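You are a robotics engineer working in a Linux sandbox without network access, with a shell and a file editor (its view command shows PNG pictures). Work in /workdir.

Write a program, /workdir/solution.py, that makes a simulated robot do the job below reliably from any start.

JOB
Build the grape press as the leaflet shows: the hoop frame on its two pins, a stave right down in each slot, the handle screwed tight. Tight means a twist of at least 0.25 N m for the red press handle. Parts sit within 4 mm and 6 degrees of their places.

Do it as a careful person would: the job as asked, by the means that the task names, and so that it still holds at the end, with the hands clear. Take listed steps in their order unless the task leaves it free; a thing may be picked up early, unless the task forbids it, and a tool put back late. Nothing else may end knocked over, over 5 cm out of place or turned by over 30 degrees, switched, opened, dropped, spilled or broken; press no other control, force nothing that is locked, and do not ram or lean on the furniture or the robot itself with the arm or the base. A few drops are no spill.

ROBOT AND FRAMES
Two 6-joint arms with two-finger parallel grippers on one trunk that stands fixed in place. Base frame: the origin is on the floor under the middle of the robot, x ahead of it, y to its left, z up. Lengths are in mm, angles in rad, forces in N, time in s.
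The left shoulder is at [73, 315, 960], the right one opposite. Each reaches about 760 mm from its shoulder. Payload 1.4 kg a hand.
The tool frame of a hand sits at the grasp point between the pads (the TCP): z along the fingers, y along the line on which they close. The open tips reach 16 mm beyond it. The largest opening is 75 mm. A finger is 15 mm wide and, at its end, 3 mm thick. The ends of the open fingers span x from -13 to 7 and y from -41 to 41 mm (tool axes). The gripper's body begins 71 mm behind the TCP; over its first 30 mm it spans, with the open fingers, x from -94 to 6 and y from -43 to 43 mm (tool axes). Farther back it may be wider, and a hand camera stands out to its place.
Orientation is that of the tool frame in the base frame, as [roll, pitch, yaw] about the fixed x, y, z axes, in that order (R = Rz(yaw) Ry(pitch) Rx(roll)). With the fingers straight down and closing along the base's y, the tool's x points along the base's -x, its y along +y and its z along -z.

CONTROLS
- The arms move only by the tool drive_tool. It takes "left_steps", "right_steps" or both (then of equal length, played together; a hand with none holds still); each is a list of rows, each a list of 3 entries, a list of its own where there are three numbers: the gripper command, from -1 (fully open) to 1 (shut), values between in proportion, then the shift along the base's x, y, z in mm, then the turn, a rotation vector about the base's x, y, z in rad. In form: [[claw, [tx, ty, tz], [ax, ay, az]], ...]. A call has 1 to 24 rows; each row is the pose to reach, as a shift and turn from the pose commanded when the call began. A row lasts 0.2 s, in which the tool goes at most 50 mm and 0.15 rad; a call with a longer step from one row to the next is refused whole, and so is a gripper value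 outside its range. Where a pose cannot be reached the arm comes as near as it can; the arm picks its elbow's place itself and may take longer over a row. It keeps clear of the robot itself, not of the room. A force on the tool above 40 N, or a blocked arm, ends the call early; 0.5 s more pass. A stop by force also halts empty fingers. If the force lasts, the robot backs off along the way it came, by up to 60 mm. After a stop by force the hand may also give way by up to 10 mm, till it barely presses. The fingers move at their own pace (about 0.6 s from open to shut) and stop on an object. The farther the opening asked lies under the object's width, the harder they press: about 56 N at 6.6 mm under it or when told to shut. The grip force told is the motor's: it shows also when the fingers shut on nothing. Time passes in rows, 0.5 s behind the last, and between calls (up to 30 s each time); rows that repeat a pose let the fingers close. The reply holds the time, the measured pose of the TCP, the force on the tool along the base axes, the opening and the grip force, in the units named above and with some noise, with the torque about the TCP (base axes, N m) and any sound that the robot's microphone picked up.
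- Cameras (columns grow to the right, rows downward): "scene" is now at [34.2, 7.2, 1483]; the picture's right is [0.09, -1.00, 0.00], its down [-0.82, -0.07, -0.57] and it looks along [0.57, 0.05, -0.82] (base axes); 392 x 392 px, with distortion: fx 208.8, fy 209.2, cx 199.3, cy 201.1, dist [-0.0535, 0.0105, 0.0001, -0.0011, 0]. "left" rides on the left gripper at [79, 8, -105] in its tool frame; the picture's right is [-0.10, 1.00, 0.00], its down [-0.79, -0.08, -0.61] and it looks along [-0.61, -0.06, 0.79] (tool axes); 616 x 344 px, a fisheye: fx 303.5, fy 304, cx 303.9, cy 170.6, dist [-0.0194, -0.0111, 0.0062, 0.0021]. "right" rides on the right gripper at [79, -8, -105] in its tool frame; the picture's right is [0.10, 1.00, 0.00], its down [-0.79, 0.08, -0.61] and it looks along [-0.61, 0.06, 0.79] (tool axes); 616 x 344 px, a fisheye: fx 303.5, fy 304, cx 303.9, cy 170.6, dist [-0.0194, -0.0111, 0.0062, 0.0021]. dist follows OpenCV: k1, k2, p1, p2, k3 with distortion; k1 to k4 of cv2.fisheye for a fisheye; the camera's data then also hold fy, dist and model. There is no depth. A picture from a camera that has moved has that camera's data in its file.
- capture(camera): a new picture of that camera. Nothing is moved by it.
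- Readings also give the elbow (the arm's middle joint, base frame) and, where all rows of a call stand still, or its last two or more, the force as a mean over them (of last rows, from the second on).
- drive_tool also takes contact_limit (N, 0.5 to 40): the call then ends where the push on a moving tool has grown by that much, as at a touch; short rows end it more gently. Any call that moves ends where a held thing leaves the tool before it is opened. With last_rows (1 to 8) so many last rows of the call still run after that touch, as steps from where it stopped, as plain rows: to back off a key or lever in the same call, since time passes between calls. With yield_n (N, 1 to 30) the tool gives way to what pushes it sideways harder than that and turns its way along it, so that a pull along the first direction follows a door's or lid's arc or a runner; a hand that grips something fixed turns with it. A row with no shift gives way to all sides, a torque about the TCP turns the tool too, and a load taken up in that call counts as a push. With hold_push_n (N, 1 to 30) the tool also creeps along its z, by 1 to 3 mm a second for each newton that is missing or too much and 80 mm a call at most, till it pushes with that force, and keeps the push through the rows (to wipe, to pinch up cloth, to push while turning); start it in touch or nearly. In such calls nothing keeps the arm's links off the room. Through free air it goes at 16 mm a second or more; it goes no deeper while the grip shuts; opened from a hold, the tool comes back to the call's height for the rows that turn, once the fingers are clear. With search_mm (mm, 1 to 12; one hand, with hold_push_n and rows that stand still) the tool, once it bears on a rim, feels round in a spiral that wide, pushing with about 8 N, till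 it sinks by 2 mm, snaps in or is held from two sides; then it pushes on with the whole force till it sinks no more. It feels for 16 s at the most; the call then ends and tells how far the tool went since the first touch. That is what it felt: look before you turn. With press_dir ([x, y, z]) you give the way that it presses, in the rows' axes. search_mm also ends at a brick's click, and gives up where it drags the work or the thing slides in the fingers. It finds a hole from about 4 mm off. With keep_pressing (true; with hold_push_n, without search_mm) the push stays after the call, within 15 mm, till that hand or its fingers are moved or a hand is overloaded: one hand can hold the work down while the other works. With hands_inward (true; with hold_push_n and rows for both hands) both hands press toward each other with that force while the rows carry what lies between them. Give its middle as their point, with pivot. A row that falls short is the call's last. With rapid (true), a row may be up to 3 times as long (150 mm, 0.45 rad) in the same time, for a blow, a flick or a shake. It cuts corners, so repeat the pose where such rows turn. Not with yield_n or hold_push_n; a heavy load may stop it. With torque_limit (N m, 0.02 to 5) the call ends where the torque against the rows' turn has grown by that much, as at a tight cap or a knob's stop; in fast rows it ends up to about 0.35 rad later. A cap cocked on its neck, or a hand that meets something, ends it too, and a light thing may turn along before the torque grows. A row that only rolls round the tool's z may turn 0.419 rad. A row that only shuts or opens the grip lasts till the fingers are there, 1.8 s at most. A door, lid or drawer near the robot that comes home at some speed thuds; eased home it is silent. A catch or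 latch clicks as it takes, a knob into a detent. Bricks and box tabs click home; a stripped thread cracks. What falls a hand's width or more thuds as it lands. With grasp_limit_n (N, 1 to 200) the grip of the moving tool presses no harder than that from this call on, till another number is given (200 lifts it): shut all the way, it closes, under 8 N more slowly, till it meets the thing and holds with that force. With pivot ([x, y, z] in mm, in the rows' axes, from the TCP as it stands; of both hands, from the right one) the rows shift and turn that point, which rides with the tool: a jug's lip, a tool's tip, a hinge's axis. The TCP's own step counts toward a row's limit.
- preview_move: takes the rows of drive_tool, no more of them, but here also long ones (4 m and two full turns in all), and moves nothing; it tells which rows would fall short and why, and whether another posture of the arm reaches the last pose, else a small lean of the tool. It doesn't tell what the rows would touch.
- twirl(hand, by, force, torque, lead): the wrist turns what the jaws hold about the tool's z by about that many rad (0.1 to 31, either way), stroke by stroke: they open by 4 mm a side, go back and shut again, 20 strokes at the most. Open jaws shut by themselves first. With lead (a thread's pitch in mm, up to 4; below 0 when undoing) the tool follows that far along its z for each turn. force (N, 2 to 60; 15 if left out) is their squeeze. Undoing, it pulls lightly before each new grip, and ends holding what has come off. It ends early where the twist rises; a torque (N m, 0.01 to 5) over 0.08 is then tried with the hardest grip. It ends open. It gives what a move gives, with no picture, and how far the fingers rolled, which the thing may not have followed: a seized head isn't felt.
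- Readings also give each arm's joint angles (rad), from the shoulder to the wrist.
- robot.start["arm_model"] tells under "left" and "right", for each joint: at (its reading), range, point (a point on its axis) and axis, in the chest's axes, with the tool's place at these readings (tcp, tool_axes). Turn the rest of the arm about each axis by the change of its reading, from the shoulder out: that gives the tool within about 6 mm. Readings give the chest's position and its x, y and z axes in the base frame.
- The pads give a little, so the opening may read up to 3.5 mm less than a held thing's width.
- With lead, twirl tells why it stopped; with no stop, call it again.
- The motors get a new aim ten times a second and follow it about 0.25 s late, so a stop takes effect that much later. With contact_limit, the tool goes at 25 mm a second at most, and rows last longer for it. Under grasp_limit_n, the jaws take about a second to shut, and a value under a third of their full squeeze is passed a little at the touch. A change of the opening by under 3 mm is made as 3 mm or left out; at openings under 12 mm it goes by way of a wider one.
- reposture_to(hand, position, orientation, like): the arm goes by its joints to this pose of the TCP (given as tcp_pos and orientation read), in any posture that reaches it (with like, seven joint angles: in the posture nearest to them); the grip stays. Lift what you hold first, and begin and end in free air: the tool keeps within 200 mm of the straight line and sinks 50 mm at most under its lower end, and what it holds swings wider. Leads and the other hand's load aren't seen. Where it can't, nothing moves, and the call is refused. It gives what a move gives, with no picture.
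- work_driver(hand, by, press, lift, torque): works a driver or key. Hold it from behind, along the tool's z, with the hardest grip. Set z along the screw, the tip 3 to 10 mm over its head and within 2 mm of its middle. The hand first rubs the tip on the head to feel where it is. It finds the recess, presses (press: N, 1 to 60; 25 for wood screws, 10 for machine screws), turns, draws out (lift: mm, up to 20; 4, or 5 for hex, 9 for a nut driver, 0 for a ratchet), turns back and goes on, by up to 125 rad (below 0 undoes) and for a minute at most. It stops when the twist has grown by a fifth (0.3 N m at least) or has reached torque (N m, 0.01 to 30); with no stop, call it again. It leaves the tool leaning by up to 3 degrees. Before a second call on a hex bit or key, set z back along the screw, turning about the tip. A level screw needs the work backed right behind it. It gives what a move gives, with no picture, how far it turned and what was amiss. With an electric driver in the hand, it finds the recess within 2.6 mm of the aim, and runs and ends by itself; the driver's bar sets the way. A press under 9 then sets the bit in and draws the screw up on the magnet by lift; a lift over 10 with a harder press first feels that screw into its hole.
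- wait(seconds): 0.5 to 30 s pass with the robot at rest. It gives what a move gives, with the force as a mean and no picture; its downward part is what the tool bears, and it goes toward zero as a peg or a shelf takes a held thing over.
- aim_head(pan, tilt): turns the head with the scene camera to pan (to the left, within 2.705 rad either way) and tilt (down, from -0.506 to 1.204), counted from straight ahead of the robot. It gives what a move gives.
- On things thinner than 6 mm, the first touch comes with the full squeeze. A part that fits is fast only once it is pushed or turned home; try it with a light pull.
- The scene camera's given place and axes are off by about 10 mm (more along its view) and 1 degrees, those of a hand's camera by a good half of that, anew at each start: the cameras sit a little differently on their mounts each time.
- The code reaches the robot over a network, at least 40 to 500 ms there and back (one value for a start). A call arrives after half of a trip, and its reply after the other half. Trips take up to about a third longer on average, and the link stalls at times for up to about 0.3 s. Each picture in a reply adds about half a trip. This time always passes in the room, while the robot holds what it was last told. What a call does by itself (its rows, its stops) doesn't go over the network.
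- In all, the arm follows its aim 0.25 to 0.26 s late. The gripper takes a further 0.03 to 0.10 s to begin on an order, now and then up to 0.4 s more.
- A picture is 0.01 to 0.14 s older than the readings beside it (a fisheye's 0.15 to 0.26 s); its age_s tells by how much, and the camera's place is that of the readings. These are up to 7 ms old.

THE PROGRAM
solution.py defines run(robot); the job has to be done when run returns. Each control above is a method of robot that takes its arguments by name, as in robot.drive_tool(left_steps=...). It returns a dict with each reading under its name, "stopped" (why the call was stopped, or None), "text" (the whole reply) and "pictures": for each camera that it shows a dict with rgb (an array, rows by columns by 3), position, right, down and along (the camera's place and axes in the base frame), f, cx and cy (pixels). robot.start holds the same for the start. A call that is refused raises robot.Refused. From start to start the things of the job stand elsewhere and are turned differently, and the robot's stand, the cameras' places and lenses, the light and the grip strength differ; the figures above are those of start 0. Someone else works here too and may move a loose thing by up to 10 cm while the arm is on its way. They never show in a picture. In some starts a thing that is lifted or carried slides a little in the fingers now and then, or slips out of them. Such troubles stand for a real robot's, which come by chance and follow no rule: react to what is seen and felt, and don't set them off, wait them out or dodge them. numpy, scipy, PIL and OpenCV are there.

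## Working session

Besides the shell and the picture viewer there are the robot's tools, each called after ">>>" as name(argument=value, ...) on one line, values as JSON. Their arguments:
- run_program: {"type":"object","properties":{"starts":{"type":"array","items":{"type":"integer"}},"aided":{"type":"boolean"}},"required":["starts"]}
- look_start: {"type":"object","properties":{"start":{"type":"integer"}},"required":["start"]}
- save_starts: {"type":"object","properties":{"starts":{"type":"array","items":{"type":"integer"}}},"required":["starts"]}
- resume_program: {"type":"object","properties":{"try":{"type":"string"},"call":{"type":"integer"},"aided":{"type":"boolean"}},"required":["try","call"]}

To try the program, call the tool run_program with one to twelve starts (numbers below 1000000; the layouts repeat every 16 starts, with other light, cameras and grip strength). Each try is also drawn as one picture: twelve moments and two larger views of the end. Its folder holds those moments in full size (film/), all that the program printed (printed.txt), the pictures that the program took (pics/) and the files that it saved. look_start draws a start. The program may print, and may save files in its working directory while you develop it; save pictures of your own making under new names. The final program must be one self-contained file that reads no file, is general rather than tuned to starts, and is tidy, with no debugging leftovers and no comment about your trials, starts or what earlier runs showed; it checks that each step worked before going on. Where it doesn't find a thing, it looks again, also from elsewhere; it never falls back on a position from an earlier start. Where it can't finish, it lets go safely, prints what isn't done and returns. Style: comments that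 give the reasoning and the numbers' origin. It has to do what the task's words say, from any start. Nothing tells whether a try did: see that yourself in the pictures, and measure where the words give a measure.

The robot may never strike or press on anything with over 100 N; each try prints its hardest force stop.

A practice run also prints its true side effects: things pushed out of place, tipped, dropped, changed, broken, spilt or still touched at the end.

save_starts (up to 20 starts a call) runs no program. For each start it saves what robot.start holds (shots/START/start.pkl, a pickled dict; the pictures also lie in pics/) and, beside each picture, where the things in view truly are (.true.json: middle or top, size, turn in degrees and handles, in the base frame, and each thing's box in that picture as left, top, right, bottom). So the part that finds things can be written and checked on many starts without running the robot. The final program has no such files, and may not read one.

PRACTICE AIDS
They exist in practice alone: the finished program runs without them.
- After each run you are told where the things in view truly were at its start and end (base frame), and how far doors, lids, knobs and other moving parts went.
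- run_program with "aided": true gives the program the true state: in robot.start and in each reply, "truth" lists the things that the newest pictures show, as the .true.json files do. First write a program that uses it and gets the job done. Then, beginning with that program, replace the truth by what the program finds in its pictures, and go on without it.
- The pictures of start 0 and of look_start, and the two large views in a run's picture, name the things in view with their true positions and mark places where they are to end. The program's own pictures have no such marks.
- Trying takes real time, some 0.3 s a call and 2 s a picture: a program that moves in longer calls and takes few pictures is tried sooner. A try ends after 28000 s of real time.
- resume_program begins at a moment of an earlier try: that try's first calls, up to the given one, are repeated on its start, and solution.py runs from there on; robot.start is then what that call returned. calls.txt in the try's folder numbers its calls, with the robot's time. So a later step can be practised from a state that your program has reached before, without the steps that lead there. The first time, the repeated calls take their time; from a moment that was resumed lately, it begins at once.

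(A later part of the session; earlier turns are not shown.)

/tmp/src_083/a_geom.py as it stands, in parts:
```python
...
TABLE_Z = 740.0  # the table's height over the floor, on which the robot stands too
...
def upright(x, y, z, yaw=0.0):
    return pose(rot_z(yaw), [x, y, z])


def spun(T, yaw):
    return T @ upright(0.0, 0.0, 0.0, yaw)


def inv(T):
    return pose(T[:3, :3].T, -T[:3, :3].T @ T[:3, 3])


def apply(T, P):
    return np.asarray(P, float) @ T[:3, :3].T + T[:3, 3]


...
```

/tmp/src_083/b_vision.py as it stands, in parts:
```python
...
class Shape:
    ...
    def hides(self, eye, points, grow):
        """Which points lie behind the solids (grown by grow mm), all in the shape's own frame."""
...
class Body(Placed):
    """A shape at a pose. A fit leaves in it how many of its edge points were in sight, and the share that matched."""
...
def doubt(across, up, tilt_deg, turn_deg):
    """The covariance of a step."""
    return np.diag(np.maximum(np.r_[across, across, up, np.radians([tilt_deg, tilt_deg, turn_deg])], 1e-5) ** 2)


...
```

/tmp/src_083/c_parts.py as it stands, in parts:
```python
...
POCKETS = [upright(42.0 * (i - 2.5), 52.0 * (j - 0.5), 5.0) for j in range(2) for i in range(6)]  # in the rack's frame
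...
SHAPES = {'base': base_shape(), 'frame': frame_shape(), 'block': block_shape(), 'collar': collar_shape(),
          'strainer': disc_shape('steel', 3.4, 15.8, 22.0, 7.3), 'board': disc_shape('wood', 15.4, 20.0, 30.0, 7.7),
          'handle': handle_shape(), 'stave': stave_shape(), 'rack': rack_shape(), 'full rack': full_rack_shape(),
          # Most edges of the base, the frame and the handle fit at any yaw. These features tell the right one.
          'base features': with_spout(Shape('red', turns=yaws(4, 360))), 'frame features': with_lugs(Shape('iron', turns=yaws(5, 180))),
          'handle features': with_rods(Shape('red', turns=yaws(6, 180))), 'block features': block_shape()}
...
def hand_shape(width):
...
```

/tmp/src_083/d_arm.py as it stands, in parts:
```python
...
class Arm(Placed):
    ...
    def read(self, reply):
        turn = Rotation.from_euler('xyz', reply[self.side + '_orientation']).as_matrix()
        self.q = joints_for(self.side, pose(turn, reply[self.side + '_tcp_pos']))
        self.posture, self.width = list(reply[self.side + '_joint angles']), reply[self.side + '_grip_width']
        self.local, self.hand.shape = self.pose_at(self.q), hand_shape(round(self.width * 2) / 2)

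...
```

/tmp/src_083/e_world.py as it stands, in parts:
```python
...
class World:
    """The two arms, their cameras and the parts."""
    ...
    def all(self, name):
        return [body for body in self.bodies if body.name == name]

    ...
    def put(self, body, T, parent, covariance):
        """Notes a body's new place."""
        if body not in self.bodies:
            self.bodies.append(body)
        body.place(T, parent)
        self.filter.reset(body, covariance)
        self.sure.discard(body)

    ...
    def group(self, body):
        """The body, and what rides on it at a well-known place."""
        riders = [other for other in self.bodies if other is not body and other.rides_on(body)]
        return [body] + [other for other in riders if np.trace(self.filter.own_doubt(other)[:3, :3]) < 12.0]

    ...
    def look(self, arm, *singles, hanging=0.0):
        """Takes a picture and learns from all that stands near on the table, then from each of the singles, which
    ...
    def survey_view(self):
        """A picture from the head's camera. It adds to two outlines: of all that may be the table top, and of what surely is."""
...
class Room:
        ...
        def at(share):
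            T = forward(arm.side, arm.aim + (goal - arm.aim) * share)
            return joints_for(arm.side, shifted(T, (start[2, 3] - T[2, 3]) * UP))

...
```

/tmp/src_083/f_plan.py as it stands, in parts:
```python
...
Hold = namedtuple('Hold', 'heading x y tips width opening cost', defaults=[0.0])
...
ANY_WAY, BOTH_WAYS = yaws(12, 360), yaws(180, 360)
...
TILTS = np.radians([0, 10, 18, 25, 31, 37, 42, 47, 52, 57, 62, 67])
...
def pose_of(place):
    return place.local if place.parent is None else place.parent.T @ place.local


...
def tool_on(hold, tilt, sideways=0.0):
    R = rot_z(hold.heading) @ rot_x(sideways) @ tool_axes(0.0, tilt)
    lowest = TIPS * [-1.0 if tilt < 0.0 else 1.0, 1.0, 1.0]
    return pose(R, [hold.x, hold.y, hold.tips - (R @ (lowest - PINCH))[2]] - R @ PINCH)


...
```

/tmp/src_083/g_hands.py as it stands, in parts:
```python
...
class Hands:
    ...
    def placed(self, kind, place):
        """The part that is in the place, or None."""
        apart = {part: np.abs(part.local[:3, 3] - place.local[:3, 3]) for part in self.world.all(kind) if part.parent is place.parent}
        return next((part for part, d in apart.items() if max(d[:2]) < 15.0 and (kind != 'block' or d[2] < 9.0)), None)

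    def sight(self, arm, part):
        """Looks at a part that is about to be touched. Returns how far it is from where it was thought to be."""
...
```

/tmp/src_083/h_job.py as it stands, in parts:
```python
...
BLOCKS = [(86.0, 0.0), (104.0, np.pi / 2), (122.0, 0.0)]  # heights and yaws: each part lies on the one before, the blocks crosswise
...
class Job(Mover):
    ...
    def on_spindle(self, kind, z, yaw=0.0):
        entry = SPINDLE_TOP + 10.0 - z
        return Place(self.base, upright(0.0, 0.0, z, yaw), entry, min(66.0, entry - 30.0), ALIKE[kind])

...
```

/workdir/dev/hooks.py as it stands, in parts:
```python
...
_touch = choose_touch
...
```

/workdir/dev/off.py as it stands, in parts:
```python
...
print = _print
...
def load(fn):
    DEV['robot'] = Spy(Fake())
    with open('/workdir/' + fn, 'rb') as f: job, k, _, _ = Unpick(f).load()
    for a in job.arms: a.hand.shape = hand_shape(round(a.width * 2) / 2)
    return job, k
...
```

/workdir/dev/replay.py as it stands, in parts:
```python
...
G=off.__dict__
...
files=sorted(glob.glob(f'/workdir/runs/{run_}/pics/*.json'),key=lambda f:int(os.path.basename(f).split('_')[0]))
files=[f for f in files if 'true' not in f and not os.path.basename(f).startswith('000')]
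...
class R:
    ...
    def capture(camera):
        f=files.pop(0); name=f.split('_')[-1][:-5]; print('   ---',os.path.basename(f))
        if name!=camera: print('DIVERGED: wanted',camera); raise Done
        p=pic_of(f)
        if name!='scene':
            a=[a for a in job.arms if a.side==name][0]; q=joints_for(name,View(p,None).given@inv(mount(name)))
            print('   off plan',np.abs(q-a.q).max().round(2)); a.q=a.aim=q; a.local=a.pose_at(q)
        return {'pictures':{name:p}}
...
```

View /workdir/dev/m.png

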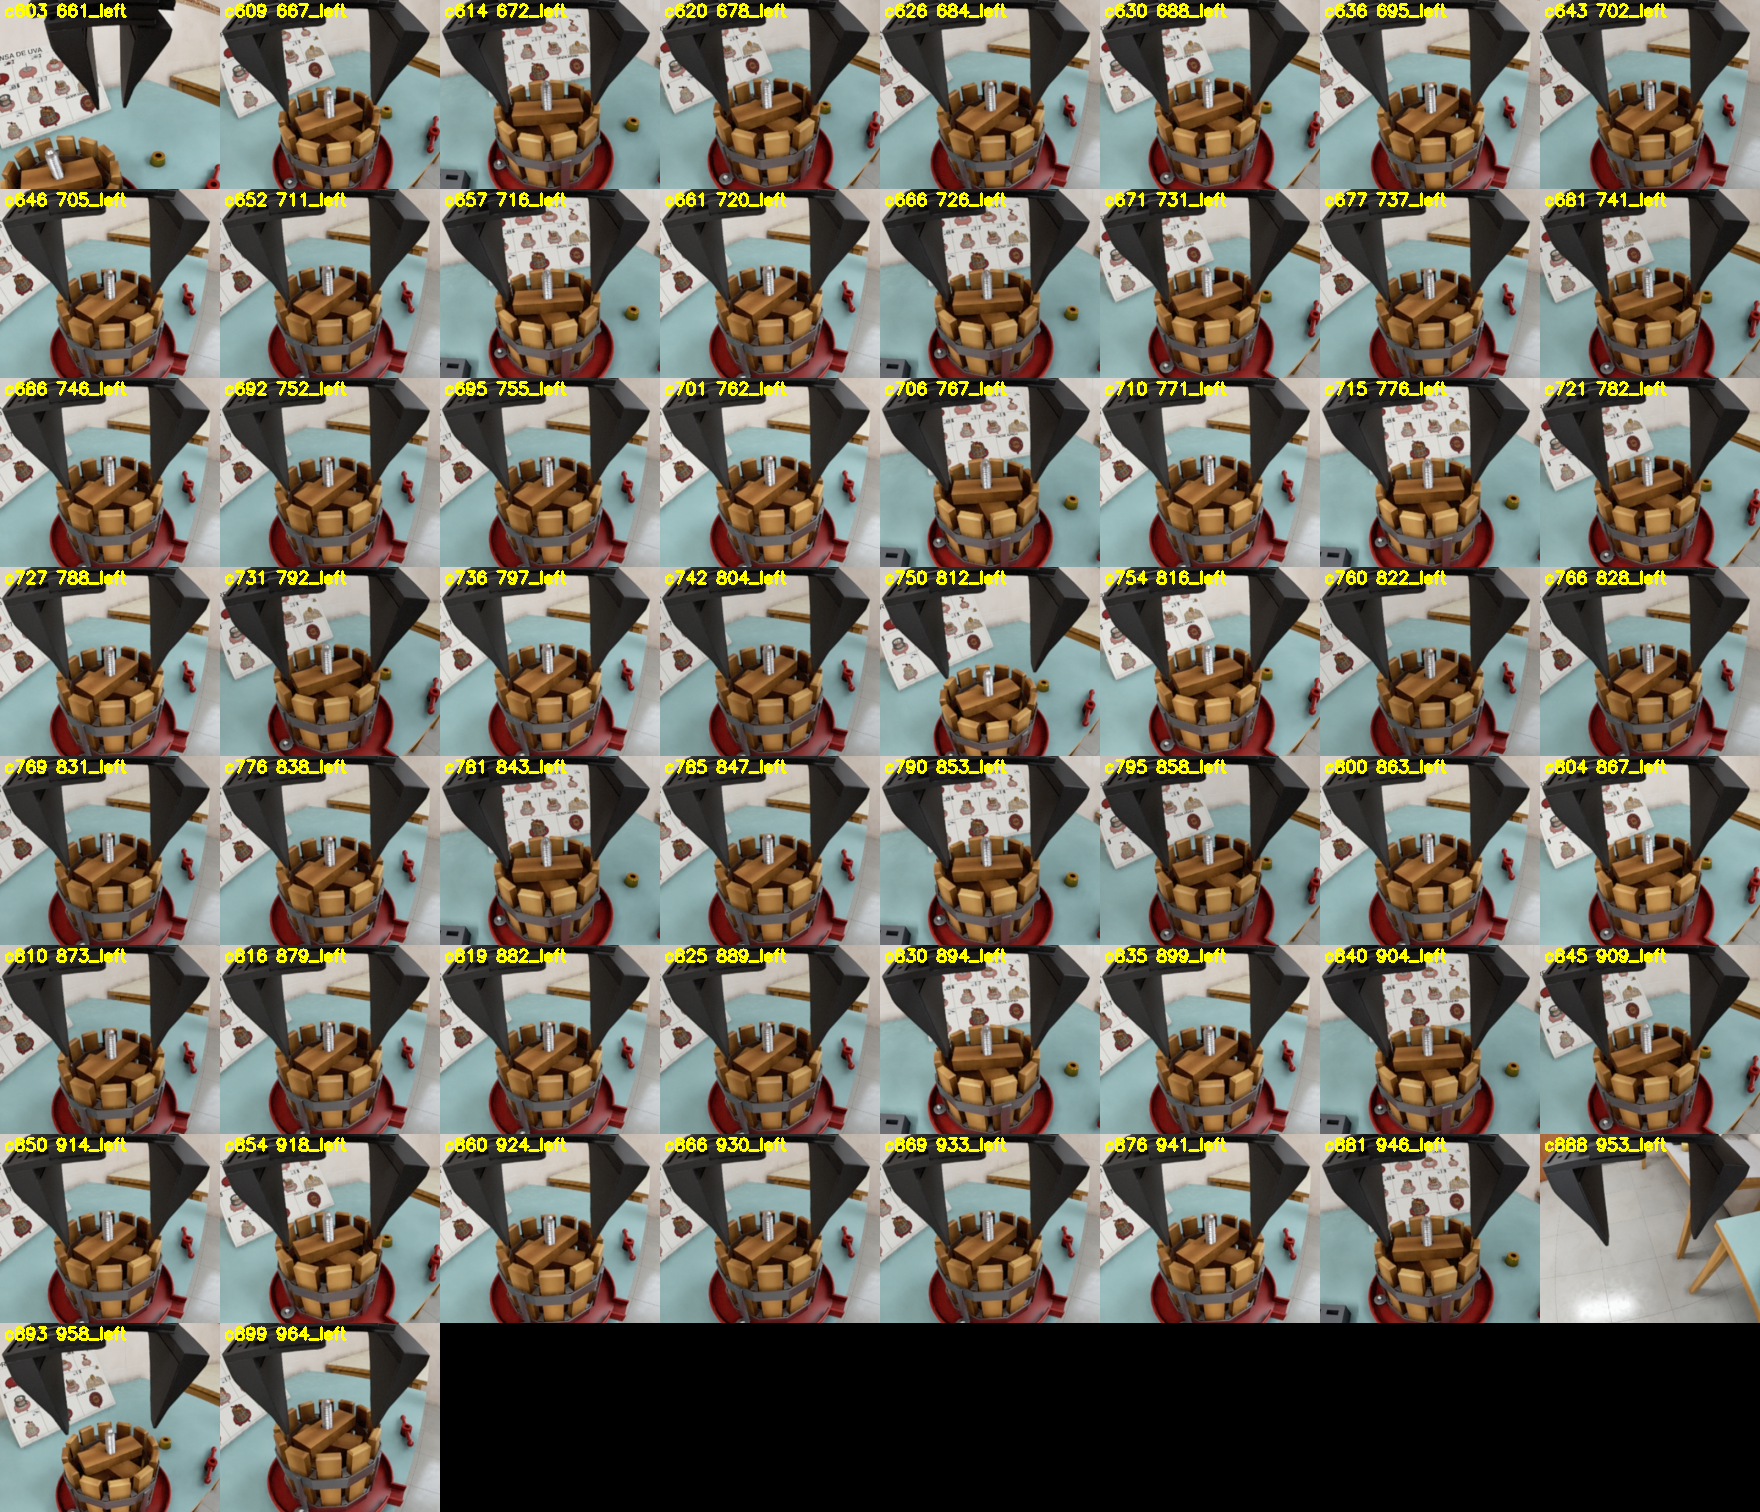

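```bash
cd /workdir; cp -r src /tmp/src_087; cat dev/dry.py | cut -c1-220; sed -n '/^def choose_touch/,/^def /p' src/f_plan.py; ls runs/083_start288/*.pkl | tail -5
```

```text
# dry run: perfect arms, no vision. python dev/dry.py layouts...
import sys; sys.path.insert(0,'/workdir/dev')
import off; from off import *
G=off.__dict__
exec('KEY='+open('/workdir/dev/v.py').read().split('KEY=')[1])
LAY=pickle.load(open('/workdir/dev/lay.pkl','rb'))
def truth(s):
    tr={}
    for f in glob.glob(f'/workdir/shots/{s}/pics/*.true.json'):
        j=json.load(open(f)); j=j if isinstance(j,list) else j.get('things',j)
        for t in j: tr[(t['name'],tuple(np.round(t['centre'][:2])))]=t
    return truth_poses(list(tr.values()))
OUT=[]
def send(self,poses):
    self.commanded=poses[-1]; self.q=self.aim; self.local=self.pose_at(self.q)
    if leeway(self.q)<-0.02: OUT.append('LIMIT%s'%np.round(self.q,2))
    if self.load is None and not (self.claw==1 and self.width==4): self.width=(1-self.claw)*37.5
    self.hand.shape=hand_shape(round(self.width*2)/2)
Arm.send=send; Arm.resync=lambda s:None; Arm.settle=off._settle; Arm.follow=off._follow; G['choose_touch']=off._touch; Arm.slide=off._slide
def open_to(self,w):
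    self.aim_grip(w); self.width=w or (0 if sys._getframe(1).f_code.co_name=="travel" else 4 if abs(self.width-19)<.1 else G.get('LAST').hold.width)
Arm.open_to=open_to
def cg(*a,**k):
    g=off._choose(*a,**k); G['LAST']=g or G.get('LAST'); return g
G['choose_grip']=cg
World.look=lambda s,arm,*x,**k:((s.sure.update(s.bodies),[setattr(b,"match",1.0) for b in x]),list(s.bodies))
def drive(self,steps,**o):
    self.aim=self.q=self.solve(shifted(self.T,np.array(o['press_dir'])*4*len(steps))); self.local=self.pose_at(self.q)
Arm.drive=drive; Job.crank_angle=off._ca
def wrapm(cls,name,fmt):
    f=getattr(cls,name)
    def g(self,*a,**k):
        r=f(self,*a,**k); t=fmt(self,r,*a)
        if t: OUT.append(t)
        return r
    setattr(cls,name,g)
tl=lambda T:np.degrees(np.arccos(-T[2,2]))
wrapm(Hands,'take',lambda s,g,p,pl:g and '%s%s%.0f/%.2f%s'%(p.kind[:2],g.arm.side[0].upper(),tl(g.G),leeway(g.arm.q),'>T' if pl.parent is None else 'BAD' if g.hold.cost>1 else ''))
wrapm(Hands,'enter',lambda s,r,g,pl,d:'(%.2f)'%leeway(g.arm.q))
wrapm(Hands,'touch',lambda s,r,p,*a:r and '[%s %s t%.0f roll%.0f lw%.2f %s]'%(p.kind,r[0].side[0].upper(),tl(r[0].T),np.degrees(r[0].q[5]),leeway(r[0].q),np.round(r[1][:2])))
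Hands.post_watcher=off._pw
def wf(s,w,arm):
    if not w: return 'NOW'
    d=arm.load.at-apply(w.T,CAMERA); return 'w%.0f/%.1f'%(np.linalg.norm(d),abs(toward(bearing(d))@arm.T[:3,1]))
wrapm(Hands,'post_watcher',wf)
_lo=Hands.lift_off
RNG=[None]
def lo(self,arm,part,gone,td):
    T0=part.T; tip=apply(arm.T,TIPS)-gone; _lo(self,arm,part,gone,td)
    if part.kind=='block':
        x=apply(inv(T0),tip)[0]; e=apply(T0,[x,0,0]); L=abs(x)+864/max(abs(x),1); t=apply(T0,[x-np.sign(x)*L,0,0])
        for _ in range(20): e=e+gone*[1,1,0]/20; t=e+L*unit(t-e)
        part.place(upright(*(e+abs(x)*unit(t-e)),bearing(t-e)))
    if RNG[0] is not None:
        r=RNG[0]; part.place(spun(shifted(part.T,np.r_[r.uniform(-14,14,2),0]),r.uniform(-.2,.2)))
Hands.lift_off=lo
G['misfit']=off._misfit
def dry(s,jit=None):
    class R: start=pickle.load(open(f'/workdir/shots/{s}/start.pkl','rb')); Refused=KeyError
    job=Job(R); w=job.world; P=truth(s)
    rack=[Body(k,SHAPES[k],T) for k,T in P if k=='rack'][0]; w.put(rack,rack.T,None,np.eye(6))
    for k,T in P:
        if k not in('rack','stave'): w.put(Body(k,SHAPES[k],T),T,None,np.eye(6))
    for T in POCKETS: w.put(Body('stave',SHAPES['stave'],T),rack.T@T,rack,np.eye(6))
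    b=w.one('base'); job.back=b.at@toward(w.ahead)+20
    if s in LAY and s!=9:
        job.top=np.concatenate([hull(LAY[s]['table'])]+[x.footprint() for x in w.standing()]); T=[T for k,T in LAY[s]['bodies'] if k=='handle'][0]
    else:
        F=upright(*b.at[:2],0,np.radians(-45) if s==9 else 0); job.top=apply(F,np.c_[rectangle(300,620,85),np.zeros(4)])[:,:2]
        h=Body('handle',SHAPES['handle'],upright(0,0,740)); sp=job.free_places(h)[:,:2]; sp=sp[np.argmin(np.linalg.norm(sp-apply(F,[-120,-400,0])[:2],axis=1))]; T=upright(*sp,740,s)
    w.put(Body('handle',SHAPES['handle'],T),T,None,np.eye(6))
    if jit: jit(job)
    for a in job.arms:
        a.aim=a.q=joints_for(a.side,pose(DOWN,a.axis+[150,0,1050])); a.local=a.pose_at(a.q); a.forget()
    for a in job.arms: job.park(a)
    t=time.time(); OUT.clear()
    for name,step,args in job.steps()[1:]:
        try:
            if name=='handle tight':
                arm,a,ti=job.engage(); job.disengage(arm,ti); OUT.append('crank%s%.0f'%(arm.side[0].upper(),np.degrees(ti)))
            else: step(*args)
            if name=='blocks in line' and os.environ.get('SQ'):
                for k in (1,2):
                    pl=job.on_spindle('block',86.+18*k,k*np.pi/2)._replace(entry=0.); bl=job.placed('block',pl); bl.place(spun(pose_of(pl),.1),b); OUT.append('SQ%d'%k); job.square(bl,pl); bl.place(pose_of(pl),b); OUT.app
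            if name=='base': OUT.append('L%.0f R%.0f |'%tuple(a.distance(b.at) for a in job.arms))
        except Setback as e:
            OUT.append('!!%s: %s!!'%(name,e)); break
    print(s,'%.0fs'%(time.time()-t),' '.join(OUT).replace(' (','('),flush=True)
    return job
if __name__=='__main__':
    for s in sys.argv[1:]:
        RNG[0]=np.random.default_rng(int(s)) if int(s)>15 else None; dry(int(s)%16)
def choose_touch(world, options, width, ignore=()):
    """The best way to put the fingertips on something. Each option is a cost, the tool's pose at the touch, and
    the shift that it is to make from there. Returns the arm, the pose and the shift; or None."""
    best, least = None, np.inf
    for arm in world.arms:
        room = Room(world, arm, ignore=[*ignore, *world.arms])
        for cost, T, shift in sorted(options, key=lambda option: option[0]):
            poses = [T, shifted(T, 20.0 * UP), shifted(T, 45.0 * UP), shifted(T, shift / 2), shifted(T, shift)]
            cost += awkwardness(arm, poses) if cost < least else 0.0
            if cost < least:
                gap = min(room.gap(P, width) for P in poses[:3])
                if gap > 1.5 and cost + 0.8 * ramp(gap, 6.0, 1.5) < least:
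                    best, least = (arm, T, shift), cost + 0.8 * ramp(gap, 6.0, 1.5)
    return best


def drag_poses(part, outward, shift):
runs/083_start288/ck21.pkl
runs/083_start288/ck22.pkl
runs/083_start288/ck23.pkl
runs/083_start288/ck24.pkl
runs/083_start288/ck25.pkl
```

```bash
cd /workdir && cat > /tmp/t320.py <<'E'
exec(open('/workdir/dev/off.py').read())
job,_=load('/workdir/runs/083_start288/ck21.pkl')
w=job.world; b=job.base
print(b.at.round(),np.degrees(b.yaw).round())
def feasible(k,offs):
    places=[job.on_spindle('block',z,y) for z,y in BLOCKS]
    for p,o in zip(places,offs): job.placed('block',p).place(spun(pose_of(p),o),b)
    place=places[k]
    holds=[Hold(0.0, x, 0.0, 10.0, 34.0, 45.0) for x in (-30.0, -35.0, -24.0, 29.0)]
    rest=offs[k]-np.clip(offs[k],-.06,.06)
    r=_touch(w,[(0.5 * tilt, spun(pose_of(place), turn + rest) @ tool_on(hold, tilt), np.zeros(3)) for hold in holds for turn in BOTH_WAYS for tilt in TILTS[:-2]],45.0)
    return '--' if r is None else r[0].side[0]+'%.0f'%np.degrees(np.arccos(-r[1][2,2]))
for x,y,a in [(501,48,-85),(420,-37,-93),(460,49,-88),(442,37,-94),(549,119,-87),(429,36,-97),(490,69,-94),(419,89,-85),(441,-14,176),(472,30,-86),(417,-417,-135),(492,-62,-105),(503,41,-88)]:
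    b.place(upright(x,y,TABLE_Z,np.radians(a)))
    print(x,y,a,'top',[feasible(2,[0,0,o]) for o in (-.5,-.24,.08,.24,.5)],'mid',[feasible(1,[0,o,0]) for o in (-.24,-.08,.08,.24)],'mid w/ top off',feasible(1,[0,.08,-.24]),'low',[feasible(0,[o,0,o]) for o in (-.1,.1)],flush=True)
E
python /tmp/t320.py 2>&1 | tail -20
```

```text
Traceback (most recent call last):
  File "/tmp/t320.py", line 2, in <module>
    job,_=load('/workdir/runs/083_start288/ck21.pkl')
          ~~~~^^^^^^^^^^^^^^^^^^^^^^^^^^^^^^^^^^^^^^^
  File "<string>", line 11, in load
FileNotFoundError: [Errno 2] No such file or directory: '/workdir//workdir/runs/083_start288/ck21.pkl'
```

```bash
cd /workdir && sed -n '/^class Body/,/^def find(/p' src/b_vision.py
```

```text
class Body(Placed):
    """A shape at a pose. A fit leaves in it how many of its edge points were in sight, and the share that matched."""

    def __init__(self, kind, shape, T, parent=None):
        self.kind, self.shape, self.seen, self.match = kind, shape, 0, 0.0
        self.name = kind  # this stays, while the kind also tells how a part lies after a fall
        self.place(T, parent)

    @property
    def middle(self):
        return apply(self.T, self.shape.box.mean(0))

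    def footprint(self):
        return hull(apply(self.T, np.concatenate(self.shape.corners)))

    def outline(self, view):
        """The pixels of the body's solids, each as a convex polygon."""
        to_camera = inv(view.T) @ self.T
        solids = [apply(to_camera, corners) for corners in self.shape.corners]
        return [cv2.convexHull(np.clip(view.lens(X), -2e3, 2e3).round().astype(np.int32)) for X in solids if X[:, 2].min() > 5.0]


def doubt(across, up, tilt_deg, turn_deg):
    """The covariance of a step."""
    return np.diag(np.maximum(np.r_[across, across, up, np.radians([tilt_deg, tilt_deg, turn_deg])], 1e-5) ** 2)


def carried(covariance, lever):
    """The covariance of a step, told for a point that lies lever away."""
    H = np.eye(6)
    H[:3, 3:] = np.cross(np.eye(3), lever).T
    return H @ covariance @ H.T


def visible_edges(view, body, screens):
    """The edge points of a body that the camera has in sight, and their directions (body's frame)."""
    T, camera = body.T, view.at
    eye = apply(inv(T), camera)
    points, tangents = body.shape.edges_from(eye)
    keep = view.inside(view.project(apply(T, points))) & (np.abs(np.sum(unit(points - eye) * tangents, 1)) < 0.97)
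    points, tangents = points[keep], tangents[keep]
    for screen in [body] + [other for other in screens if other is not body]:
        if len(points):
            to_screen = inv(screen.T)
            start, ends = apply(to_screen, camera), apply(to_screen @ T, points)
            low, high = screen.shape.box
            if np.all(np.minimum(start, ends.min(0)) < high) and np.all(np.maximum(start, ends.max(0)) > low):
                keep = ~screen.shape.hides(start, ends, 1.0 if screen.kind == 'hand' and screen is not body else -0.4)
                points, tangents = points[keep], tangents[keep]
    return points, tangents


def image_normals(view, T, points, tangents):
    uv = view.project(apply(T, points))
    d = unit(view.project(apply(T, points + 0.5 * tangents)) - uv + 1e-12)
    return uv, np.stack([-d[..., 1], d[..., 0]], -1)


def pixel_slopes(view, P, normal, pivot):
    """The pixels of the points P, and how far they move along their normals per step about the pivot."""
    uv = view.project(P + 0.1 * np.eye(4, 3, -1)[:, None])
    slope = np.sum((uv[1:] - uv[0]) * normal, -1).T / 0.1
    return uv[0], np.c_[slope, np.cross(P - pivot, slope)]


def outlines(view, bodies, screens):
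    """The bodies' visible outlines: for each point its material, place, and the way out in the picture."""
    found = []
    for body in bodies:
        points, tangents = visible_edges(view, body, screens)
        if len(points):
            T = body.T
            uv, normal = image_normals(view, T, points, tangents)
            rays = view.rays(np.r_[uv - 2.0 * normal, uv + 2.0 * normal])
            hit = np.zeros(len(rays), bool)
            for alike in (other for other in bodies if other.shape.stuff == body.shape.stuff):
                back = inv(alike.T)
                hit |= alike.shape.hides(apply(back, view.at), apply(back, view.at + 3000.0 * rays), 0.3)
            side, P = 1.0 * hit[:len(uv)] - hit[len(uv):], apply(T, points)
            found += [(body.shape.stuff, P[k], normal[k] * side[k]) for k in np.flatnonzero(side)]
    return found


def search(view, bodies, screens, covariance, tries=1000):
    """Coarse step before fit: shifts the first body (the others ride on it) within its doubt so that each
    outline has its material inside and not outside. Returns that contrast, up to 1."""
    rng = np.random.default_rng(0)
    found = outlines(view, bodies, screens)
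    if len(found) < 8:
        return 0.0
    stuffs, P, normal = (np.array(column) for column in zip(*found[::len(found) // 160 + 1]))
    pivot, root = bodies[0].at, np.linalg.cholesky(covariance)
    best, width = np.zeros((1, 6)), 1.0
    for gap in (4.0, 3.0, 2.0, 1.5):
        draws = best[rng.integers(len(best), size=tries)] + rng.normal(size=(tries, 6)) * width
        draws[:len(best)] = best
        steps = draws @ root.T
        turns = Rotation.from_rotvec(steps[:, 3:]).as_matrix()
        uv = view.project((P - pivot) @ turns.transpose(0, 2, 1) + pivot + steps[:, None, :3])
        contrast = np.zeros(tries)
        for stuff in sorted(set(stuffs)):
            own = stuffs == stuff
            blurred = cv2.GaussianBlur(view.stuff[stuff], (0, 0), 0.6 * gap)
            at, out = uv[:, own], gap * normal[own]
            contrast += np.sum(lookup(blurred, at - out) - lookup(blurred, at + out), 1) / len(P)
        order = np.argsort(0.003 * np.sum(draws ** 2, 1) - contrast)
        best, width = draws[order[:12]], width * 0.35
    bodies[0].step = bodies[0].step + steps[order[0]]
    return float(contrast[order[0]])


def find_edges(view, uv, normal, reach):
    """The three best edges within reach px across each point: their pixels and weights."""
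    steps = np.arange(-reach - 1, reach + 1.01, 0.5)
    at = uv[:, None] + steps[:, None] * normal[:, None]
    along = np.stack([normal[:, 1], -normal[:, 0]], -1)[:, None]
    s = sum(view.edge_strength(at + k * along, normal[:, None]) for k in (-1.0, 0.0, 1.0)) / 3.0
    before, here, after = s[:, :-2], s[:, 1:-1], s[:, 2:]
    peak = np.where((here > before) & (here >= after) & (here > 1.5), here, 0.0)
    best = np.argsort(-peak, 1)[:, :3]
    before, here, after, peak = (np.take_along_axis(a, best, 1) for a in (before, here, after, peak))
    offset = steps[1:-1][best] + np.clip(0.25 * (after - before) / np.maximum(2 * here - before - after, 1e-6), -0.3, 0.3)
    weight = peak ** 2 / (peak ** 2 + 25.0) * np.sqrt(peak / (peak[:, :1] + 1e-6))
    return uv[:, None] + offset[..., None] * normal[:, None], weight


def fit(view, bodies, screens, covariance, reach):
    """Sets the first body's step so that the bodies' edges lie on the picture's; returns the covariance that remains.

    Each edge point weighs the edges near it by strength and closeness, in a window that narrows from
    reach px to about one."""
    anchor, prior = bodies[0], np.linalg.inv(covariance)
    A = prior
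    for window in ([reach] if reach > 3.5 else []) + [3.0, 2.0]:
        sights = [visible_edges(view, body, screens) for body in bodies]
        owner = np.concatenate([np.full(len(points), k) for k, (points, _) in enumerate(sights)])
        points, tangents = (np.concatenate([sight[k] @ body.T[:3, :3].T + (1 - k) * (body.at - anchor.at)
                                            for body, sight in zip(bodies, sights)]) @ anchor.T[:3, :3] for k in (0, 1))
        matched = np.zeros(len(points), bool)
        if len(points):
            uv, normal = image_normals(view, anchor.T, points, tangents)
            found, weight = find_edges(view, uv, normal, window)
            for sigma in np.geomspace(0.55 * window, max(0.6, 0.22 * window), 5):
                uv, J = pixel_slopes(view, apply(anchor.T, points), normal, anchor.at)
                gaps = np.sum((found - uv[:, None]) * normal[:, None], -1)
                w = weight * np.exp(-0.5 * (gaps / sigma) ** 2)
                gap = np.sum(w * gaps, 1) / (w.sum(1) + 1e-9)
                # Neighbouring points err alike: each counts as good to 1.2 px only, and less where there are many.
                trust = w.sum(1) / (w.sum(1) + 0.15) / 1.2 ** 2 / (1.0 + len(points) / 150.0)
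                A = prior + J.T @ (J * trust[:, None])
                anchor.step = anchor.step + np.linalg.solve(A, J.T @ (trust * gap) - prior @ anchor.step)
            matched = np.max(weight * (np.abs(gaps) < 1.0), 1) > 0.25
        for k, body in enumerate(bodies):
            body.seen = int(np.sum(owner == k))
            body.match = np.sum(matched[owner == k]) / max(body.seen, 1)
    return np.linalg.inv(A)


def track(view, bodies, screens, covariance):
    """Fits a rigid group, with a search first if its doubt spans more than a few pixels.
    Returns the share of its edge points that match, and the covariance that remains."""
    P, tangents = bodies[0].shape.edges_from(apply(inv(bodies[0].T), view.at))
    uv, normal = image_normals(view, bodies[0].T, P, tangents)
    J = pixel_slopes(view, apply(bodies[0].T, P), normal, bodies[0].at)[1][view.inside(uv)]
    blur = np.sqrt(np.sum((J @ covariance) * J) / max(len(J), 1))
    if blur > 2.5:
        search(view, bodies, screens, covariance)
    remaining = fit(view, bodies, screens, covariance, min(2.0 + 2.0 * blur, 6.0))
    return sum(body.match * body.seen for body in bodies) / max(sum(body.seen for body in bodies), 1), remaining


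def find(view, shape, screens, middle, radius, top, cell=4.0):
```

```bash
cd /workdir && sed -i "s#'/workdir/runs/083#'runs/083#" /tmp/t320.py && python /tmp/t320.py 2>&1 | tail -20
```

```text
[493.  45. 740.] -86.0
501 48 -85 top ['r37', 'r42', 'l31', 'l25', 'l25'] mid ['--', 'l18', 'l18', '--'] mid w/ top off -- low ['--', '--']
420 -37 -93 top ['r10', 'r10', 'r10', 'l18', 'l18'] mid ['--', 'l18', 'l18', '--'] mid w/ top off -- low ['--', '--']
460 49 -88 top ['r25', 'r31', 'l18', 'l18', 'l18'] mid ['--', 'l18', 'l18', '--'] mid w/ top off -- low ['--', '--']
442 37 -94 top ['r18', 'r25', 'r25', 'l18', 'l18'] mid ['--', 'l18', 'l18', '--'] mid w/ top off -- low ['--', '--']
549 119 -87 top ['r52', 'r57', 'l47', 'l37', 'l31'] mid ['--', 'l18', 'l18', '--'] mid w/ top off -- low ['--', '--']
429 36 -97 top ['r18', 'r18', 'r25', 'l18', 'l10'] mid ['--', 'l18', 'l18', '--'] mid w/ top off -- low ['--', '--']
490 69 -94 top ['r31', 'r37', 'l31', 'l25', 'l18'] mid ['--', 'l18', 'l18', '--'] mid w/ top off -- low ['--', '--']
419 89 -85 top ['r25', 'l10', 'l10', 'l10', 'l10'] mid ['--', 'l18', 'l18', '--'] mid w/ top off -- low ['--', '--']
441 -14 176 top ['l18', 'l18', 'r18', 'r18', 'r18'] mid ['r25', 'r18', 'r18', '--'] mid w/ top off -- low ['--', '--']
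472 30 -86 top ['r25', 'r31', 'l25', 'l18', 'l18'] mid ['--', 'l18', 'l18', '--'] mid w/ top off -- low ['--', '--']
417 -417 -135 top ['r10', 'r0', 'r0', 'r0', 'r0'] mid ['--', 'r18', 'r18', '--'] mid w/ top off -- low ['--', '--']
492 -62 -105 top ['r18', 'r18', 'r25', 'r25', 'l42'] mid ['--', 'r18', 'r18', '--'] mid w/ top off -- low ['--', '--']
503 41 -88 top ['r37', 'r42', 'l31', 'l31', 'l25'] mid ['--', 'l18', 'l18', '--'] mid w/ top off -- low ['--', '--']
```

```bash
cd /workdir; cat > /tmp/t321.py <<'E'
import sys
sys.argv=['x','087_start321']
src=open('/workdir/dev/replay.py').read().split('job=Job(R)')[0].replace("print('   ---',os.path.basename(f))","").replace("print('   off plan',np.abs(q-a.q).max().round(2));","")
exec(src)
G['say']=lambda *a:None
job=Job(R); w=job.world; arm=job.arms[0]
P='/workdir/runs/087_start321/pics/'
files[:]=[P+'650_scene.json']; w.survey_view()
rack=Body('rack',SHAPES['rack'],upright(500.5,387.5,740,np.radians(-86)))
w.put(rack,rack.T,None,doubt(6,.2,.05,2))
for T in POCKETS:
    if (rack.T@T)[1,3]<430: w.put(Body('stave',SHAPES['stave'],T),rack.T@T,rack,doubt(0.8, 0.3, 1.0, 2.0))
def width(x): arm.width=x; arm.hand.shape=hand_shape(x)
width(75)
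for n in (652,643,645,647,711,702,704,706,652):
    files[:]=[P+f'{n}_left.json']; s=w.look(arm)[1]
print(rack.match,rack.at.round())
st=min(w.all('stave'),key=lambda s:np.linalg.norm(s.at[:2]-[473,407])); home=st.local.copy()
_tf=World.try_fit
def tf(self,view,group):
    r=_tf(self,view,group); print('     ',group[0].kind,round(r[0],2),group[0].seen,end=''); return r
World.try_fit=tf
width(37)
for seq in ((609,611,613,615,626,628),(655,657,659,661),(714,716,718,720)):
    w.put(st,rack.T@home,rack,doubt(0.8, 0.3, 1.0, 2.0))
    for n in seq:
        files[:]=[P+f'{n}_left.json']
        try: d=job.sight(arm,st)
        except IndexError: d=-1
        print('  |',n,round(d,1),'top off',(apply(st.local,[0,0,124])-apply(home,[0,0,124])).round(1))
    print()
E
python /tmp/t321.py 2>&1 | tail -24; grep -n "'stave':" src/f_plan.py | cut -c1-250; grep -n "POCKETS =" -B1 -A1 src/c_parts.py | cut -c1-200
```

```text
Traceback (most recent call last):
  File "/tmp/t321.py", line 4, in <module>
    exec(src)
    ~~~~^^^^^
  File "<string>", line 28
    a.q=a.aim=q; a.local=a.pose_at(q)
IndentationError: unexpected indent
25:         'stave': [Hold(0.0, 0.0, 0.0, 98.0, STAVE_THICKNESS, 20.0), Hold(np.pi / 2, 0.0, 0.0, 98.0, STAVE_WIDTH, 35.0)],
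38:         'block': BOTH_WAYS, 'handle': BOTH_WAYS, 'stave': BOTH_WAYS, 'frame': BOTH_WAYS,
12-HANDLE_HUB, HANDLE_ARM, HANDLE_ARM_Z = 15.6, 61.5, 16.0
13:POCKETS = [upright(42.0 * (i - 2.5), 52.0 * (j - 0.5), 5.0) for j in range(2) for i in range(6)]  # in the rack's frame
14-OPEN = 75.0  # the gripper's largest opening
```

```bash
cd /workdir && sed -i 's/round(2));","")/round(2)); ","")/' /tmp/t321.py && python /tmp/t321.py 2>&1 | tail -24
```

```text
0.785828025477707 [496. 388. 740.]
      rack 0.71 4      rack 0.7 4      stave 0.71 62      stave 0.85 62  | 609 215.5 top off [-1.3 -4.8  2.2]
      rack 0.7 60      rack 0.71 59      stave 0.67 81      stave 0.8 86  | 611 26.7 top off [ -2.9 -13.5   2.6]
      rack 0.67 5      rack 0.69 5      stave 0.51 49      stave 0.71 52  | 613 32.8 top off [ -5.1 -18.9   8.1]
      rack 0.68 23      rack 0.71 22      stave 0.66 82      stave 0.8 84  | 615 32.1 top off [ -7.  -27.3   7.6]
      rack 0.64 4      rack 0.6 5      stave 0.52 54      stave 0.59 56  | 626 26.2 top off [ -9.5 -31.4  10.6]
      rack 0.66 28      rack 0.67 28      stave 0.6 81      stave 0.67 83  | 628 26.7 top off [-12.7 -38.4   7.2]

      rack 0.71 4      rack 0.7 4      stave 0.67 60      stave 0.88 60  | 655 32.3 top off [-1.3 -4.3  2.5]
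      rack 0.66 60      rack 0.66 60      stave 0.59 81      stave 0.8 84  | 657 29.5 top off [ -3.3 -13.3   2.8]
      rack 0.68 4      rack 0.68 4      stave 0.55 55      stave 0.67 55  | 659 31.3 top off [ -5.1 -18.8   7.7]
      rack 0.7 22      rack 0.69 20      stave 0.7 80      stave 0.77 84  | 661 30.2 top off [ -7.1 -27.3   7.5]

      rack 0.7 6      rack 0.71 5      stave 0.67 61      stave 0.78 60  | 714 27.8 top off [-1.8 -8.   3.9]
      rack 0.69 57      rack 0.69 59      stave 0.64 85      stave 0.81 84  | 716 26.5 top off [ -3.7 -15.8   3. ]
      rack 0.7 5      rack 0.72 5      stave 0.51 49      stave 0.71 52  | 718 32.1 top off [ -5.7 -20.8   8.4]
      rack 0.69 21      rack 0.68 21      stave 0.58 81      stave 0.74 84  | 720 31.7 top off [ -7.6 -29.3   7.4]
```

```bash
cd /workdir && python - <<'E'
s=open('/tmp/t321.py').read()
A='''
_lo=World.loosen
World.loosen=lambda self,body,view: None if body.parent is rack else _lo(self,body,view)
'''
B='''
_ve=G['visible_edges']; LONE=[False]
def ve(view,body,screens):
    points,tangents=_ve(view,body,screens)
    if LONE[0]:
        for o in screens:
            if o is not body and o.parent is body.parent and len(points):
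                back=inv(o.T); start=apply(back,view.at); ends=apply(back@body.T,points)
                keep=~o.shape.hides(start,start+4*(ends-start),1.0)
                points,tangents=points[keep],tangents[keep]
    return points,tangents
G['visible_edges']=ve
_t2=World.try_fit
def t2(self,view,group):
    LONE[0]=group[0].parent is rack
    r=_t2(self,view,group); LONE[0]=False; return r
World.try_fit=t2
'''
for n,v in (('A',A),('B',B)):
    open(f'/tmp/t321{n}.py','w').write(s.replace('_tf=World.try_fit',v+'_tf=World.try_fit'))
E
python /tmp/t321A.py 2>&1 | tail -18 | cut -c20- ; python /tmp/t321B.py 2>&1 | tail -18 | cut -c20-
```

```text
496. 388. 740.]
    rack 0.7 4      stave 0.71 62      stave 0.71 62  | 609 214.5 top off [-1.3 -0.   0.1]
    rack 0.71 60      stave 0.87 83  | 611 26.2 top off [-0.4 -1.7  0.3]
    rack 0.69 5      stave 0.96 54  | 613 39.8 top off [ 0.2 -0.5  0.3]
     rack 0.72 22      stave 0.79 81      stave 0.79 81  | 615 31.8 top off [-0.2 -1.9  0.3]
    rack 0.61 5      stave 0.67 58      stave 0.67 58  | 626 30.1 top off [-0.4 -1.7  0.4]
     rack 0.67 28      stave 0.73 79      stave 0.73 79  | 628 29.0 top off [-1.3 -2.9  0.4]

    rack 0.7 4      stave 0.7 60      stave 0.7 60  | 655 29.6 top off [-1.1  0.5  0.2]
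     rack 0.67 60      stave 0.79 82      stave 0.79 82  | 657 28.5 top off [-0.6 -1.4  0.3]
    rack 0.68 4      stave 0.86 57  | 659 38.5 top off [-0.  -1.   0.3]
     rack 0.71 20      stave 0.75 80      stave 0.75 80  | 661 29.3 top off [-0.3 -2.2  0.4]

    rack 0.71 5      stave 0.77 61      stave 0.77 61  | 714 23.9 top off [0.2 0.  0.2]
    rack 0.69 59      stave 0.87 82  | 716 26.7 top off [-0.2 -1.7  0.3]
    rack 0.72 5      stave 0.75 53      stave 0.75 53  | 718 39.6 top off [-0.  -1.7  0.3]
    rack 0.7 20      stave 0.81 78      stave 0.81 78  | 720 31.6 top off [-0.2 -2.8  0.4]

496. 388. 740.]
    rack 0.7 4      stave 0.0 12      stave 0.0 12  | 609 214.6 top off [-0.  0. -0.]
    rack 0.7 59      stave 0.0 11      stave 0.75 16  | 611 25.8 top off [ 0.4 -0.1  0.1]
    rack 0.69 5      stave 0.0 10      stave 0.0 9  | 613 39.5 top off [ 0.4 -0.1  0. ]
     rack 0.72 22      stave 0.0 9      stave 0.0 8  | 615 31.7 top off [ 0.3 -0.1  0.1]
    rack 0.6 5      stave 0.0 9      stave 0.0 10  | 626 30.3 top off [ 0.2 -0.   0.1]
     rack 0.67 28      stave 0.0 7      stave 0.0 8  | 628 29.0 top off [ 0.3 -0.1  0. ]

   rack 0.7 4      stave 0.0 12      stave 0.0 12  | 655 29.8 top off [-0.  0.  0.]
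     rack 0.66 60      stave 0.0 11      stave 0.0 12  | 657 28.3 top off [-0.  0.  0.]
    rack 0.68 4      stave 0.0 9      stave 0.0 10  | 659 38.4 top off [-0.  0.  0.]
     rack 0.71 20      stave 0.0 8      stave 0.0 10  | 661 29.1 top off [-0.  0.  0.]

   rack 0.71 5      stave 0.0 11      stave 0.0 11  | 714 24.1 top off [-0.  0.  0.]
     rack 0.66 59      stave 0.0 11      stave 0.32 25  | 716 26.6 top off [-0.  0.  0.]
    rack 0.73 5      stave 0.0 10      stave 0.0 10  | 718 39.9 top off [0. 0. 0.]
    rack 0.69 21      stave 0.0 10      stave 0.0 10  | 720 31.5 top off [0. 0. 0.]
```

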